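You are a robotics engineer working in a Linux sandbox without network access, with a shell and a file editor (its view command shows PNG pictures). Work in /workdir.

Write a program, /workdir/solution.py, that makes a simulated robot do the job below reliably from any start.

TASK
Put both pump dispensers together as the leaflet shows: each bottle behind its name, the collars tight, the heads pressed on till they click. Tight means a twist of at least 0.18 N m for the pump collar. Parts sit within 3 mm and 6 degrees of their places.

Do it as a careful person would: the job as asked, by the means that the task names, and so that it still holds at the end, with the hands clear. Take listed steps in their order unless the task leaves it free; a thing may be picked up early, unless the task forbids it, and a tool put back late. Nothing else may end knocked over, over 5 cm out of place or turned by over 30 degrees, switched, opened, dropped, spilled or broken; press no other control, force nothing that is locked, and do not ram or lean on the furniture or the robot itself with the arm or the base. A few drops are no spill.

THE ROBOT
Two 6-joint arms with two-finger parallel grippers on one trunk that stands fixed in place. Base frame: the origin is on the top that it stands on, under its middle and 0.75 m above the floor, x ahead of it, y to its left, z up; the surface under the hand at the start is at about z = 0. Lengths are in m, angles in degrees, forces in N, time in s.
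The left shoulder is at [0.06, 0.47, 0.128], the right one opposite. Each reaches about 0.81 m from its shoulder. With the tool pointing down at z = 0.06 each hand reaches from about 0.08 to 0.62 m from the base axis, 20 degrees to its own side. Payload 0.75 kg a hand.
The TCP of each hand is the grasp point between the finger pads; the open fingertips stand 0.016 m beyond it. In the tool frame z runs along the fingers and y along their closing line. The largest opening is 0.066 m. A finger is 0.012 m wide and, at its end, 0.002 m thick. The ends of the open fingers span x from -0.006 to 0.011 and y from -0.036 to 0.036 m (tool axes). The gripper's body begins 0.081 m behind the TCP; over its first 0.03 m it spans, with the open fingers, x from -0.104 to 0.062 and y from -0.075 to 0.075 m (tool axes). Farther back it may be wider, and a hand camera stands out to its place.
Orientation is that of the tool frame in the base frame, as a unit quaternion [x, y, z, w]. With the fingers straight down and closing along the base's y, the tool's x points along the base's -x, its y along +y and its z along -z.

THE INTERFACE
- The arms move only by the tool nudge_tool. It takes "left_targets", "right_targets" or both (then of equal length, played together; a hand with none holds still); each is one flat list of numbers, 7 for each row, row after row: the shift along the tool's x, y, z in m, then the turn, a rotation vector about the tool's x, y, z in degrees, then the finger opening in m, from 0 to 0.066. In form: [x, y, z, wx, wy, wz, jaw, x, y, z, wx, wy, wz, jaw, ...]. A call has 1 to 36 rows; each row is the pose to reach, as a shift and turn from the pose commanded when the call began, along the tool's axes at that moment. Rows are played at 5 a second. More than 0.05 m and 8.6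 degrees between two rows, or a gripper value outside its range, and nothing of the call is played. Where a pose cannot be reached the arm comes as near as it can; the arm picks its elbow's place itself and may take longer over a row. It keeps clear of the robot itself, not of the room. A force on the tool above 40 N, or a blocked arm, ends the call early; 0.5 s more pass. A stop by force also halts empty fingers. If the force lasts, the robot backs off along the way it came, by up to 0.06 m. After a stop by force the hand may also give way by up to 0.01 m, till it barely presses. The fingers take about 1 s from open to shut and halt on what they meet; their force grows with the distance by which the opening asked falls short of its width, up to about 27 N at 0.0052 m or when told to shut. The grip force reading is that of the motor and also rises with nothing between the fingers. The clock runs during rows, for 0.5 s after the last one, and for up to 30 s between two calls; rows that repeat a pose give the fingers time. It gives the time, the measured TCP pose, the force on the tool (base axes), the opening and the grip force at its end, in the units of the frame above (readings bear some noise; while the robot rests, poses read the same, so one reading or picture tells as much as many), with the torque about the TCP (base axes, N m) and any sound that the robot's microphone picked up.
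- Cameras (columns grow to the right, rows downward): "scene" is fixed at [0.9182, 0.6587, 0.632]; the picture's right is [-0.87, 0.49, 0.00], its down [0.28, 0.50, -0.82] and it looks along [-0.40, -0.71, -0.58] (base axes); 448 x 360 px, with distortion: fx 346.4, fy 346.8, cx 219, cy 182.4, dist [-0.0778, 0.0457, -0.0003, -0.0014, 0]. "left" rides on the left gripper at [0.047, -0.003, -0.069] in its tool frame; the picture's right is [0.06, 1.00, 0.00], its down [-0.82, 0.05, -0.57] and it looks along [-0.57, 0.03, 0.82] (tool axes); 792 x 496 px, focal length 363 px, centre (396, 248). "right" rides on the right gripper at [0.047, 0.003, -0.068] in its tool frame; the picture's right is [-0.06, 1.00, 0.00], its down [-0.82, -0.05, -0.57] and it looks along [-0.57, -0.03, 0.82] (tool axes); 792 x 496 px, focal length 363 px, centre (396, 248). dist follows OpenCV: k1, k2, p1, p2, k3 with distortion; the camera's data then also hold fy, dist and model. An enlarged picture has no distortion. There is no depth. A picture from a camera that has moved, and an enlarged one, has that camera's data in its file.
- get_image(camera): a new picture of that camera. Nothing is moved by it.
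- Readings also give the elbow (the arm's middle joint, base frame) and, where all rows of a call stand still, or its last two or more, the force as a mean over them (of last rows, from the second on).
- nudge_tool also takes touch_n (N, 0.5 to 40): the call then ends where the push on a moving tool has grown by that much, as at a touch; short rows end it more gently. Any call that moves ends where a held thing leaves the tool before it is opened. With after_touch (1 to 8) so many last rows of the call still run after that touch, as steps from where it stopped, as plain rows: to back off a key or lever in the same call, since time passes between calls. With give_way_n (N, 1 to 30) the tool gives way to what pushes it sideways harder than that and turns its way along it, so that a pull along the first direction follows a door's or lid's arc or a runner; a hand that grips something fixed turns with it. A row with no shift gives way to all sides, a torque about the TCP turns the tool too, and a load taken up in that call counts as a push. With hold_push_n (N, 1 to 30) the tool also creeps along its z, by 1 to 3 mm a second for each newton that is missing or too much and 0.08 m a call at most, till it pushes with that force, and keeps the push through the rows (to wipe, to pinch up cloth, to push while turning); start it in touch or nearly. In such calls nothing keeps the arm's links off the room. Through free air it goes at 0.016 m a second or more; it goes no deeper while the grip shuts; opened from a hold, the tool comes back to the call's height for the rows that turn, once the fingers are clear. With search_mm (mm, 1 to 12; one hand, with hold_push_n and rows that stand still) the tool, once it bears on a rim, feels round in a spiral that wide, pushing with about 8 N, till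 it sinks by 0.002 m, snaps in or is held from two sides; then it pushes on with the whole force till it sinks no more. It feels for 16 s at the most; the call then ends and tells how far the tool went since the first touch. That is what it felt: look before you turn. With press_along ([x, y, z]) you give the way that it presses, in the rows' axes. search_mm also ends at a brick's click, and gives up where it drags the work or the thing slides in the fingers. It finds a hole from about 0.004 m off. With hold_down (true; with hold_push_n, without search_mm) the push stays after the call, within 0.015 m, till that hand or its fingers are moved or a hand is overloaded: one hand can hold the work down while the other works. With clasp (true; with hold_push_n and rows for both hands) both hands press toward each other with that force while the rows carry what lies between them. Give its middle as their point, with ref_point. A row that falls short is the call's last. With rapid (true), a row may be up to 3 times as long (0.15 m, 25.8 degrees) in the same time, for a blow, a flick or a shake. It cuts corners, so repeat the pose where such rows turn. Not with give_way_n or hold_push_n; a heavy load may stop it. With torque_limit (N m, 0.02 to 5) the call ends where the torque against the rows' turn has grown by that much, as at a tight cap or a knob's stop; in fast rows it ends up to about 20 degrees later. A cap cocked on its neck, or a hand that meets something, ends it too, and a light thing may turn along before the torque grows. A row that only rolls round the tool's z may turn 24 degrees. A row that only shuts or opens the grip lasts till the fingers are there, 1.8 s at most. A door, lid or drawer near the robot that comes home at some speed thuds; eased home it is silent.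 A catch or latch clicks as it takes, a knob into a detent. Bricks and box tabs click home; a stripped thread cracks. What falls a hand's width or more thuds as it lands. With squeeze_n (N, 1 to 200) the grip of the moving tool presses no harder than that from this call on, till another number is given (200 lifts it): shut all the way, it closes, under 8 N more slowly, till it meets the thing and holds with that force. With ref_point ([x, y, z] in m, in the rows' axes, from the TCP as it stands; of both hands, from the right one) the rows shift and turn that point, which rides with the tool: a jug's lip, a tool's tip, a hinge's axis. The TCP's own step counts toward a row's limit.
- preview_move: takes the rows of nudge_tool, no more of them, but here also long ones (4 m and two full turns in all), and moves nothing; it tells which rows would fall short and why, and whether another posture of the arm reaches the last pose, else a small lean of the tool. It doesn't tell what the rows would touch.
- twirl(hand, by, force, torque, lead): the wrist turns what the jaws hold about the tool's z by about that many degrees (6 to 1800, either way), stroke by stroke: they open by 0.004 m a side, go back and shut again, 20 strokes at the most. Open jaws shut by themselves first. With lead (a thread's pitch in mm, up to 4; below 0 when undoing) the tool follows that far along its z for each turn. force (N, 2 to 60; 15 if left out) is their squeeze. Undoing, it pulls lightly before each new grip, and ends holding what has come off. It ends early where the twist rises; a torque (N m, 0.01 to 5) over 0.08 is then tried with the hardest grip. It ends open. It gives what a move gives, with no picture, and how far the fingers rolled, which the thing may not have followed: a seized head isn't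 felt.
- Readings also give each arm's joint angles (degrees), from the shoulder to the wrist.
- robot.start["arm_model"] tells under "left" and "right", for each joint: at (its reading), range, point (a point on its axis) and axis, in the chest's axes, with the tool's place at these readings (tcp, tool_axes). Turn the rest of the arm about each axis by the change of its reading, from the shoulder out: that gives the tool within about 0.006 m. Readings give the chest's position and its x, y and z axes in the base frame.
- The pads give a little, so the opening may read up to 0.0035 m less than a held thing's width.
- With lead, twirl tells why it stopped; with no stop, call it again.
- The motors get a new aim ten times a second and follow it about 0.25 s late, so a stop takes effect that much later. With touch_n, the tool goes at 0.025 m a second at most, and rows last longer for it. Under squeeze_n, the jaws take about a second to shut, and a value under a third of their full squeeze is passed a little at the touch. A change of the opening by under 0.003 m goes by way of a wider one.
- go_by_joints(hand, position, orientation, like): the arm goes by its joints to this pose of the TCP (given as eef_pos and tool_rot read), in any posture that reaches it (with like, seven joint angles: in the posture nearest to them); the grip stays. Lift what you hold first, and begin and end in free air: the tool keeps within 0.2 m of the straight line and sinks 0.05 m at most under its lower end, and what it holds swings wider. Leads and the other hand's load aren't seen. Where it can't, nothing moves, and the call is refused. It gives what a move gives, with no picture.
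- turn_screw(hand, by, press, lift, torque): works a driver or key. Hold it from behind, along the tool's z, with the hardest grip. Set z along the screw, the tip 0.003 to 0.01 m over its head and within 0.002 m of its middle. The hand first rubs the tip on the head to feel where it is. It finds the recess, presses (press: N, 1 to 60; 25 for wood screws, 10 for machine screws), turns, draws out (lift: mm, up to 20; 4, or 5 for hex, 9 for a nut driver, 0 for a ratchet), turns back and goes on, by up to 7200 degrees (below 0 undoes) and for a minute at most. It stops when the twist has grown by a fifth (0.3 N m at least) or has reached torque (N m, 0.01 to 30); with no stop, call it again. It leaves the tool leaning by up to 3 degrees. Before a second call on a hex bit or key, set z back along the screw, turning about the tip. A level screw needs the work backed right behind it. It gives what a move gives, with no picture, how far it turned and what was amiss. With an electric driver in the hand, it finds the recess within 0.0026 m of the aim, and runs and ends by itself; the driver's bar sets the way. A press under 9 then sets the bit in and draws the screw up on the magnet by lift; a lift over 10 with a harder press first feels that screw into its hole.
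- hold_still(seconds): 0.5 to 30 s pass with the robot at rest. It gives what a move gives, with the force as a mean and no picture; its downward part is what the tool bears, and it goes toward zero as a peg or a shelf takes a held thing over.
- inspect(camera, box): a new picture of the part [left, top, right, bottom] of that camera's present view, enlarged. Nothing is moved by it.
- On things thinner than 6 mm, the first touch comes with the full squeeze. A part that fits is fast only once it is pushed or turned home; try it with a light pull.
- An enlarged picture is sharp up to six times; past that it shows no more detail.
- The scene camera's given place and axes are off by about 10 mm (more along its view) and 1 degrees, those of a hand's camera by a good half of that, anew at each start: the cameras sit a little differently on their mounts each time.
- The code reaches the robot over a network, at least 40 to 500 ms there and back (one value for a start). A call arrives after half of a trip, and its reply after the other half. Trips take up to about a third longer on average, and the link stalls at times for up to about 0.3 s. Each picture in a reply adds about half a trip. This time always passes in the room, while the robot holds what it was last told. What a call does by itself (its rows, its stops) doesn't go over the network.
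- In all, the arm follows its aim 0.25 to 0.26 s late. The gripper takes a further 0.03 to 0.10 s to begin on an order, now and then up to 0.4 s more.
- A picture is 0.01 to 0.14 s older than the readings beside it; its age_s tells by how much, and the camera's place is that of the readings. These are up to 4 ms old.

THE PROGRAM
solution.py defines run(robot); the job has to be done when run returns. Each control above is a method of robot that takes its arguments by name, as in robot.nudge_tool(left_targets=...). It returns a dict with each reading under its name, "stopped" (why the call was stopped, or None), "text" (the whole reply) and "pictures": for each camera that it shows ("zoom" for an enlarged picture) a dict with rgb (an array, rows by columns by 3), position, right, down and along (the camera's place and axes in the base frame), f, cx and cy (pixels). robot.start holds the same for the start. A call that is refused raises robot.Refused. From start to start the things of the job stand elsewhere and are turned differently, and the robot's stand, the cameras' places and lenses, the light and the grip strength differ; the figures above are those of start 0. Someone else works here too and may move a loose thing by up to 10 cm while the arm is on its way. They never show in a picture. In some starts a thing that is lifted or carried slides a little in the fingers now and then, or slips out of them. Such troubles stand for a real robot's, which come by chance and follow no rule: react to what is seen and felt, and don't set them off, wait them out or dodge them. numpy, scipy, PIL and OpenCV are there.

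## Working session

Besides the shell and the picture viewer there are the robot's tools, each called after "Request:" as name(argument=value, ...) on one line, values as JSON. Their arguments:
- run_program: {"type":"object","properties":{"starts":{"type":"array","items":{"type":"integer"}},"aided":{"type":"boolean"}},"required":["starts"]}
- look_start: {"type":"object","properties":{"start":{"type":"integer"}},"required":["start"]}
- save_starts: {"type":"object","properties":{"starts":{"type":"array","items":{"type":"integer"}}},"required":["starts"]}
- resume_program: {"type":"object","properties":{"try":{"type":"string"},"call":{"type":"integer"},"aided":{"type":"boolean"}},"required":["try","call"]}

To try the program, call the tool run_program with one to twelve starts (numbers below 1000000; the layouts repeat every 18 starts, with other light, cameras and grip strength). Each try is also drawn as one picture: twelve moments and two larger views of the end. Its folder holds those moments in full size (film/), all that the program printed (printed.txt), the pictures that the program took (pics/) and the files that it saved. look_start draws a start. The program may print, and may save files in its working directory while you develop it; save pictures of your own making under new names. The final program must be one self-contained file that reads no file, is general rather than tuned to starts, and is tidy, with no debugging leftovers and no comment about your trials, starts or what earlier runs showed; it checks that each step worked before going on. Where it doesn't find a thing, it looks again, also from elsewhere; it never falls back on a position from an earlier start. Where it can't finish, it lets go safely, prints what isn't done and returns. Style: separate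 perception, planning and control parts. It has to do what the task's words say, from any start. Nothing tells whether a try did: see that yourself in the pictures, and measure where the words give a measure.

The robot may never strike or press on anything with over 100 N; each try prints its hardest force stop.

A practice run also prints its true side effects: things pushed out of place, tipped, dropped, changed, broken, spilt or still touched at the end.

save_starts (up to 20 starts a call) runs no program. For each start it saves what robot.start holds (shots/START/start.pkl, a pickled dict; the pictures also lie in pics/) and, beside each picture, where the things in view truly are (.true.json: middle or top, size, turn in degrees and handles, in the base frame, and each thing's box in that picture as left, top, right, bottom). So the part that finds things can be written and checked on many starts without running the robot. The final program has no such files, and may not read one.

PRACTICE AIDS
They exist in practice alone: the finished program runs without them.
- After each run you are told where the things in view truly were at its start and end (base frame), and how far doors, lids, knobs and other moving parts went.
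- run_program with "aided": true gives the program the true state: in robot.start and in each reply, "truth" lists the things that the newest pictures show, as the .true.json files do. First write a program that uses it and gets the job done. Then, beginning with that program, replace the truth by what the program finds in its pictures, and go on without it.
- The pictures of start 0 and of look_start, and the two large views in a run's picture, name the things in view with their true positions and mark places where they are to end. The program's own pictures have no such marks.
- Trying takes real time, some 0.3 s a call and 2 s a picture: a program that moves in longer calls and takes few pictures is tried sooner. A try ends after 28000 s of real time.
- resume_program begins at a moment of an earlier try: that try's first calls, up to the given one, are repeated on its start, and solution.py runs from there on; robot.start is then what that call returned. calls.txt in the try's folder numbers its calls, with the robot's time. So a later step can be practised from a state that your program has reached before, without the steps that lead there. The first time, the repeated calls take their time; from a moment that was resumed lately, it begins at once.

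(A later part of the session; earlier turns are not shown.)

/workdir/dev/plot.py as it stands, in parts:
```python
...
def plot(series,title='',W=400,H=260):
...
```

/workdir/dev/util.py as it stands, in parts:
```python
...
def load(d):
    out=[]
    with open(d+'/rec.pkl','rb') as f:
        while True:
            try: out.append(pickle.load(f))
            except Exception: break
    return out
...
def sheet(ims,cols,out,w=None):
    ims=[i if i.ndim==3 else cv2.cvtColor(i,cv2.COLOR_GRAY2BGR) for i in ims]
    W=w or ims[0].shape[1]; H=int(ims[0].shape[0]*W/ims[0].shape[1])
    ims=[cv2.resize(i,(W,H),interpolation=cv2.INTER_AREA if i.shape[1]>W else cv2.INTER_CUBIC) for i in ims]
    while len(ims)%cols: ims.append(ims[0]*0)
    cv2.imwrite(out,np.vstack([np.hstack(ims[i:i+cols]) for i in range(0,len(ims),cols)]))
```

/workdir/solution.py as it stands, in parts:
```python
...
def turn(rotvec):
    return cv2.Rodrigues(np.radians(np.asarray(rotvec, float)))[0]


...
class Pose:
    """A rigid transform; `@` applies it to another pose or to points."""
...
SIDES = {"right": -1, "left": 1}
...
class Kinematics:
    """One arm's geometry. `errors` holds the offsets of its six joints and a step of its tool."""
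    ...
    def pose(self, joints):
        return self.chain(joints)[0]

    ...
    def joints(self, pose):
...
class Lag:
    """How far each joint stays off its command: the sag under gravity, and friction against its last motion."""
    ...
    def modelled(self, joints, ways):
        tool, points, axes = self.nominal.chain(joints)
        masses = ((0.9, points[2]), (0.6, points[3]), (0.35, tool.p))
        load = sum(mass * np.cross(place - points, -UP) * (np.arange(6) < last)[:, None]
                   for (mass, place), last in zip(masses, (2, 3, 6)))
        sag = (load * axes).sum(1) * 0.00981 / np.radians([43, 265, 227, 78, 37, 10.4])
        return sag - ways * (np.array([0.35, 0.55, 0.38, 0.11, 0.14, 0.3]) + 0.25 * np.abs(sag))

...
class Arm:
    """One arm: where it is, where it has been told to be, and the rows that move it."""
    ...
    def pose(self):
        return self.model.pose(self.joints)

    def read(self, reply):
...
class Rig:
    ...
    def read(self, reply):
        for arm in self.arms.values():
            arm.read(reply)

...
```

Request:
run_program(starts=[0,1], aided=true)

```text
start 0: the program ran to its end; ended at 166 s after 183 calls; force stops 0; side effects: none; picture: runs/010_start0/film.png
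truly, at the start (base frame, m): dispenser holder middle [0.451, 0.005, 0.019], turned 75.0 degrees; soap bottle middle [0.45, -0.352, 0.06], turned 92.0 degrees; neck seal middle [0.437, -0.252, 0.013], turned -88.0 degrees; pump barrel middle [0.535, -0.349, 0.062], turned -88.0 degrees; valve ball middle [0.507, -0.25, 0.027], turned -88.0 degrees; pump spring middle [0.582, -0.247, 0.021], turned -88.0 degrees; pump piston middle [0.605, -0.347, 0.03], turned -88.0 degrees; hand rub bottle middle [0.415, 0.294, 0.06], turned 96.0 degrees; neck seal middle [0.416, 0.194, 0.013], turned -84.0 degrees; pump barrel middle [0.499, 0.304, 0.062], turned -84.0 degrees; valve ball middle [0.485, 0.202, 0.027], turned -84.0 degrees; pump spring middle [0.56, 0.21, 0.021], turned -84.0 degrees; pump piston middle [0.569, 0.312, 0.03], turned -84.0 degrees; pump collar middle [0.664, -0.245, 0.022], turned -88.0 degrees; pump head middle [0.679, -0.344, 0.019], turned 92.0 degrees; pump collar middle [0.641, 0.219, 0.022], turned -84.0 degrees
truly, at the end (base frame, m): dispenser holder middle [0.451, 0.005, 0.019], turned 75.0 degrees; soap bottle middle [0.45, -0.352, 0.06], turned 92.0 degrees; neck seal middle [0.437, -0.252, 0.013], turned -88.0 degrees; pump barrel middle [0.535, -0.349, 0.062], turned -88.0 degrees; pump spring middle [0.582, -0.247, 0.021], turned -88.0 degrees; pump piston middle [0.605, -0.347, 0.03], turned -88.0 degrees; hand rub bottle middle [0.415, 0.294, 0.06], turned 96.0 degrees; neck seal middle [0.416, 0.194, 0.013], turned -84.0 degrees; pump barrel middle [0.499, 0.304, 0.062], turned -84.0 degrees; valve ball middle [0.485, 0.202, 0.027], turned -84.0 degrees; pump spring middle [0.56, 0.21, 0.021], turned -84.0 degrees; pump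 piston middle [0.569, 0.312, 0.03], turned -84.0 degrees; pump collar middle [0.664, -0.245, 0.022], turned -88.0 degrees; pump head middle [0.679, -0.344, 0.019], turned 92.0 degrees; pump collar middle [0.641, 0.219, 0.022], turned -84.0 degrees; pump head middle [0.642, 0.32, 0.019], turned 96.0 degrees

start 1: the program ran to its end; ended at 190 s after 183 calls; force stops 0; side effects: none; picture: runs/010_start1/film.png
truly, at the start (base frame, m): dispenser holder middle [0.43, 0.028, 0.019], turned 115.0 degrees; soap bottle middle [0.435, -0.316, 0.06], turned 86.0 degrees; neck seal middle [0.432, -0.216, 0.013], turned -94.0 degrees; pump barrel middle [0.52, -0.322, 0.062], turned -94.0 degrees; pump spring middle [0.577, -0.226, 0.021], turned -94.0 degrees; pump piston middle [0.59, -0.327, 0.03], turned -94.0 degrees; hand rub bottle middle [0.447, 0.366, 0.06], turned 92.0 degrees; neck seal middle [0.44, 0.266, 0.013], turned -88.0 degrees; pump barrel middle [0.532, 0.369, 0.062], turned -88.0 degrees; pump piston middle [0.602, 0.371, 0.03], turned -88.0 degrees; pump collar middle [0.659, -0.232, 0.022], turned -94.0 degrees; pump head middle [0.663, -0.332, 0.019], turned 86.0 degrees; pump collar middle [0.667, 0.273, 0.022], turned -88.0 degrees; pump head middle [0.676, 0.373, 0.019], turned 92.0 degrees; dispenser leaflet middle [0.189, -0.069, 0.133], turned 83.0 degrees; checked towel middle [0.346, 0.5, 0.023], its own corners [[0.341, 0.494, 0.001], [0.275, 0.428, 0.006], [0.381, 0.494, 0.03], [0.477, 0.477, 0.001]], 20% lying open
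truly, at the end (base frame, m): dispenser holder middle [0.43, 0.028, 0.019], turned 115.0 degrees; soap bottle middle [0.435, -0.316, 0.06], turned 86.0 degrees; neck seal middle [0.432, -0.216, 0.013], turned -94.0 degrees; pump barrel middle [0.52, -0.322, 0.062], turned -94.0 degrees; pump spring middle [0.577, -0.226, 0.021], turned -94.0 degrees; pump piston middle [0.59, -0.327, 0.03], turned -94.0 degrees; hand rub bottle middle [0.447, 0.366, 0.06], turned 92.0 degrees; neck seal middle [0.44, 0.266, 0.013], turned -88.0 degrees; pump barrel middle [0.532, 0.369, 0.062], turned -88.0 degrees; valve ball middle [0.51, 0.268, 0.027], turned -88.0 degrees; pump spring middle [0.585, 0.27, 0.021], turned -88.0 degrees; pump piston middle [0.602, 0.371, 0.03], turned -88.0 degrees; pump collar middle [0.659, -0.232, 0.022], turned -94.0 degrees; pump head middle [0.663, -0.332, 0.019], turned 86.0 degrees; pump collar middle [0.667, 0.273, 0.022], turned -88.0 degrees; pump head middle [0.676, 0.373, 0.019], turned 92.0 degrees
```

```bash
cd /workdir/dev && python3 - <<'E'
from util import *; from plot import plot
np.set_printoptions(precision=3); ims=[]
for s in(0,1):
  D=pickle.load(open(f'../runs/010_start{s}/lag.pkl','rb')); print(np.median(np.diff([x[3] for x in D])))
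  for j in range(6):
    d=[x for x in D if x[0].startswith('ramp') and str(j) in x[0]]
    ims.append(plot([([x[1][j] for x in d],[x[2][j] for x in d])],'q%d %s'%(j+1,['joints','touch'][s])))
  for t in('all','back','wrist','wback'):
        e=np.array([x[2]-x[1] for x in D if x[0]==t])[1:]; print(t,e.mean(0),e.std(0))
  for t in ('ramp[0, 4, 5]','ramp[3]','ramp[2]','ramp[1]'):
        e=np.array([x[2] for x in D if x[0]==t]); print(t,np.ptp(e,axis=0))
sheet(ims,3,'/tmp/p.png',330)
E
```

```text
0.8999999999999986
all [-0.199  0.458  0.034 -0.209  0.151 -0.386] [0.057 0.072 0.131 0.124 0.15  0.165]
back [0.2   1.94  0.925 0.143 0.386 0.139] [0.052 0.127 0.227 0.127 0.269 0.159]
wrist [-0.138  0.65   0.448 -0.283 -0.049 -0.362] [0.03  0.038 0.049 0.134 0.213 0.154]
wback [-0.135  0.634  0.434  0.194  0.283  0.246] [0.034 0.062 0.048 0.15  0.177 0.202]
ramp[0, 4, 5] [1.167 0.313 0.616 0.327 1.802 1.726]
ramp[3] [0.196 0.09  0.132 1.079 0.12  0.324]
ramp[2] [0.098 0.06  2.505 0.614 0.903 0.049]
ramp[1] [0.11  3.017 0.331 0.25  0.729 0.127]
0.7999999999999989
all [-0.322  0.531  0.164 -0.11  -0.045 -0.135] [0.083 0.295 0.527 0.099 0.35  0.082]
back [ 0.418  2.02   0.977 -0.032  0.253  0.093] [0.117 0.153 0.322 0.106 0.217 0.159]
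wrist [ 0.022  0.915  0.435 -0.3   -0.04  -0.241] [0.009 0.011 0.075 0.177 0.107 0.187]
wback [ 0.028  0.914  0.424 -0.057  0.251  0.373] [0.015 0.016 0.089 0.183 0.174 0.141]
ramp[0, 4, 5] [1.161 0.265 0.641 0.637 1.623 1.693]
ramp[3] [0.292 0.109 0.146 1.507 0.304 0.616]
ramp[2] [0.121 0.128 2.505 0.42  0.786 0.115]
ramp[1] [0.082 2.894 0.588 0.585 0.796 0.442]
```

View /tmp/p.png

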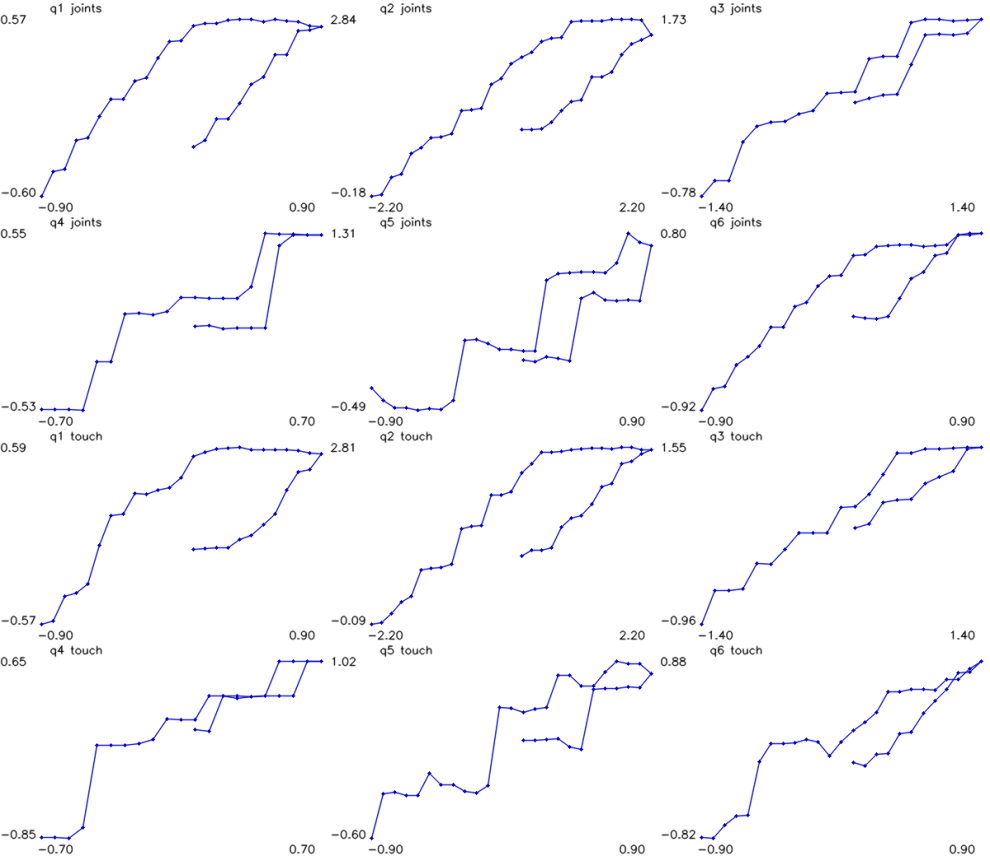

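```bash
cd /workdir/dev && cat > lagdata.py <<'E'
from util import *; from plot import plot
exec(open('../solution.py').read().split('# ---- dev')[0])
def calls(run):
    cmd={}; out=[]; prev={}
    for n,tag,name,kw,r in load(run):
        for h in SIDES:
            K=Kinematics(h); path=None
            if name=='go_by_joints' and kw['hand']==h: cmd[h]=Pose(np.array(kw['position'])*1000,Rotation.from_quat(kw['orientation']).as_matrix())
            if 'clock' not in r: continue
            a=Arm(None,h); a.read(r)
            if name=='nudge_tool' and h+'_targets' in kw:
                rows=np.reshape(kw[h+'_targets'],(-1,7)); P=[cmd[h]]+[cmd[h]@Pose(x[:3]*1000,turn(x[3:6])) for x in rows]; cmd[h]=P[-1]
                if 'commanded pose is now' in r['text']: cmd[h]=K.pose(a.joints)
                else: out.append(dict(n=n,h=h,tag=tag,aims=np.array([K.joints(p) for p in P]),q=a.joints,q0=prev[h],r=r,run=run))
            prev[h]=a.joints
    return out
E
python3 - <<'E'
from lagdata import *
np.set_printoptions(precision=2)
C=[c for s in(0,2,3) for c in calls(f'../runs/007_start{s}') if c['tag']=='go']; ims=[]
for j in range(6):
    e=[(c['q']-c['aims'][-1]-Lag(Kinematics(c['h'])).modelled(c['q'],np.zeros(6)))[j] for c in C]
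    for nm,x in (('total',[(c['aims'][-1]-c['aims'][0])[j] for c in C]),('last',[(c['aims'][-3]-c['aims'][-4])[j] for c in C])):
        ims.append(plot([([a],[b]) for a,b in zip(x,e)][:30]+[([min(x),max(x)],[0,0])][:0],'q%d %s'%(j+1,nm)))
        im=np.full((260,400,3),255,np.uint8); x=np.array(x); m=np.abs(x).max()
        cv2.line(im,(0,130),(400,130),(200,200,200)); cv2.line(im,(200,0),(200,260),(200,200,200))
        for a,b,c in zip(x,e,C): cv2.circle(im,(int(200+190*a/m),int(130-80*b)),3,{'0':(200,0,0),'2':(0,150,0),'3':(0,0,200)}[c['run'][-1]],-1 if c['h']=='left' else 1)
        cv2.putText(im,'q%d %s +-%.1f, y +-1.6'%(j+1,nm,m),(5,14),0,.5,(0,0,0)); ims[-1]=im
sheet(ims,4,'/tmp/p.png',330)
E
```

```text
(no output)
```

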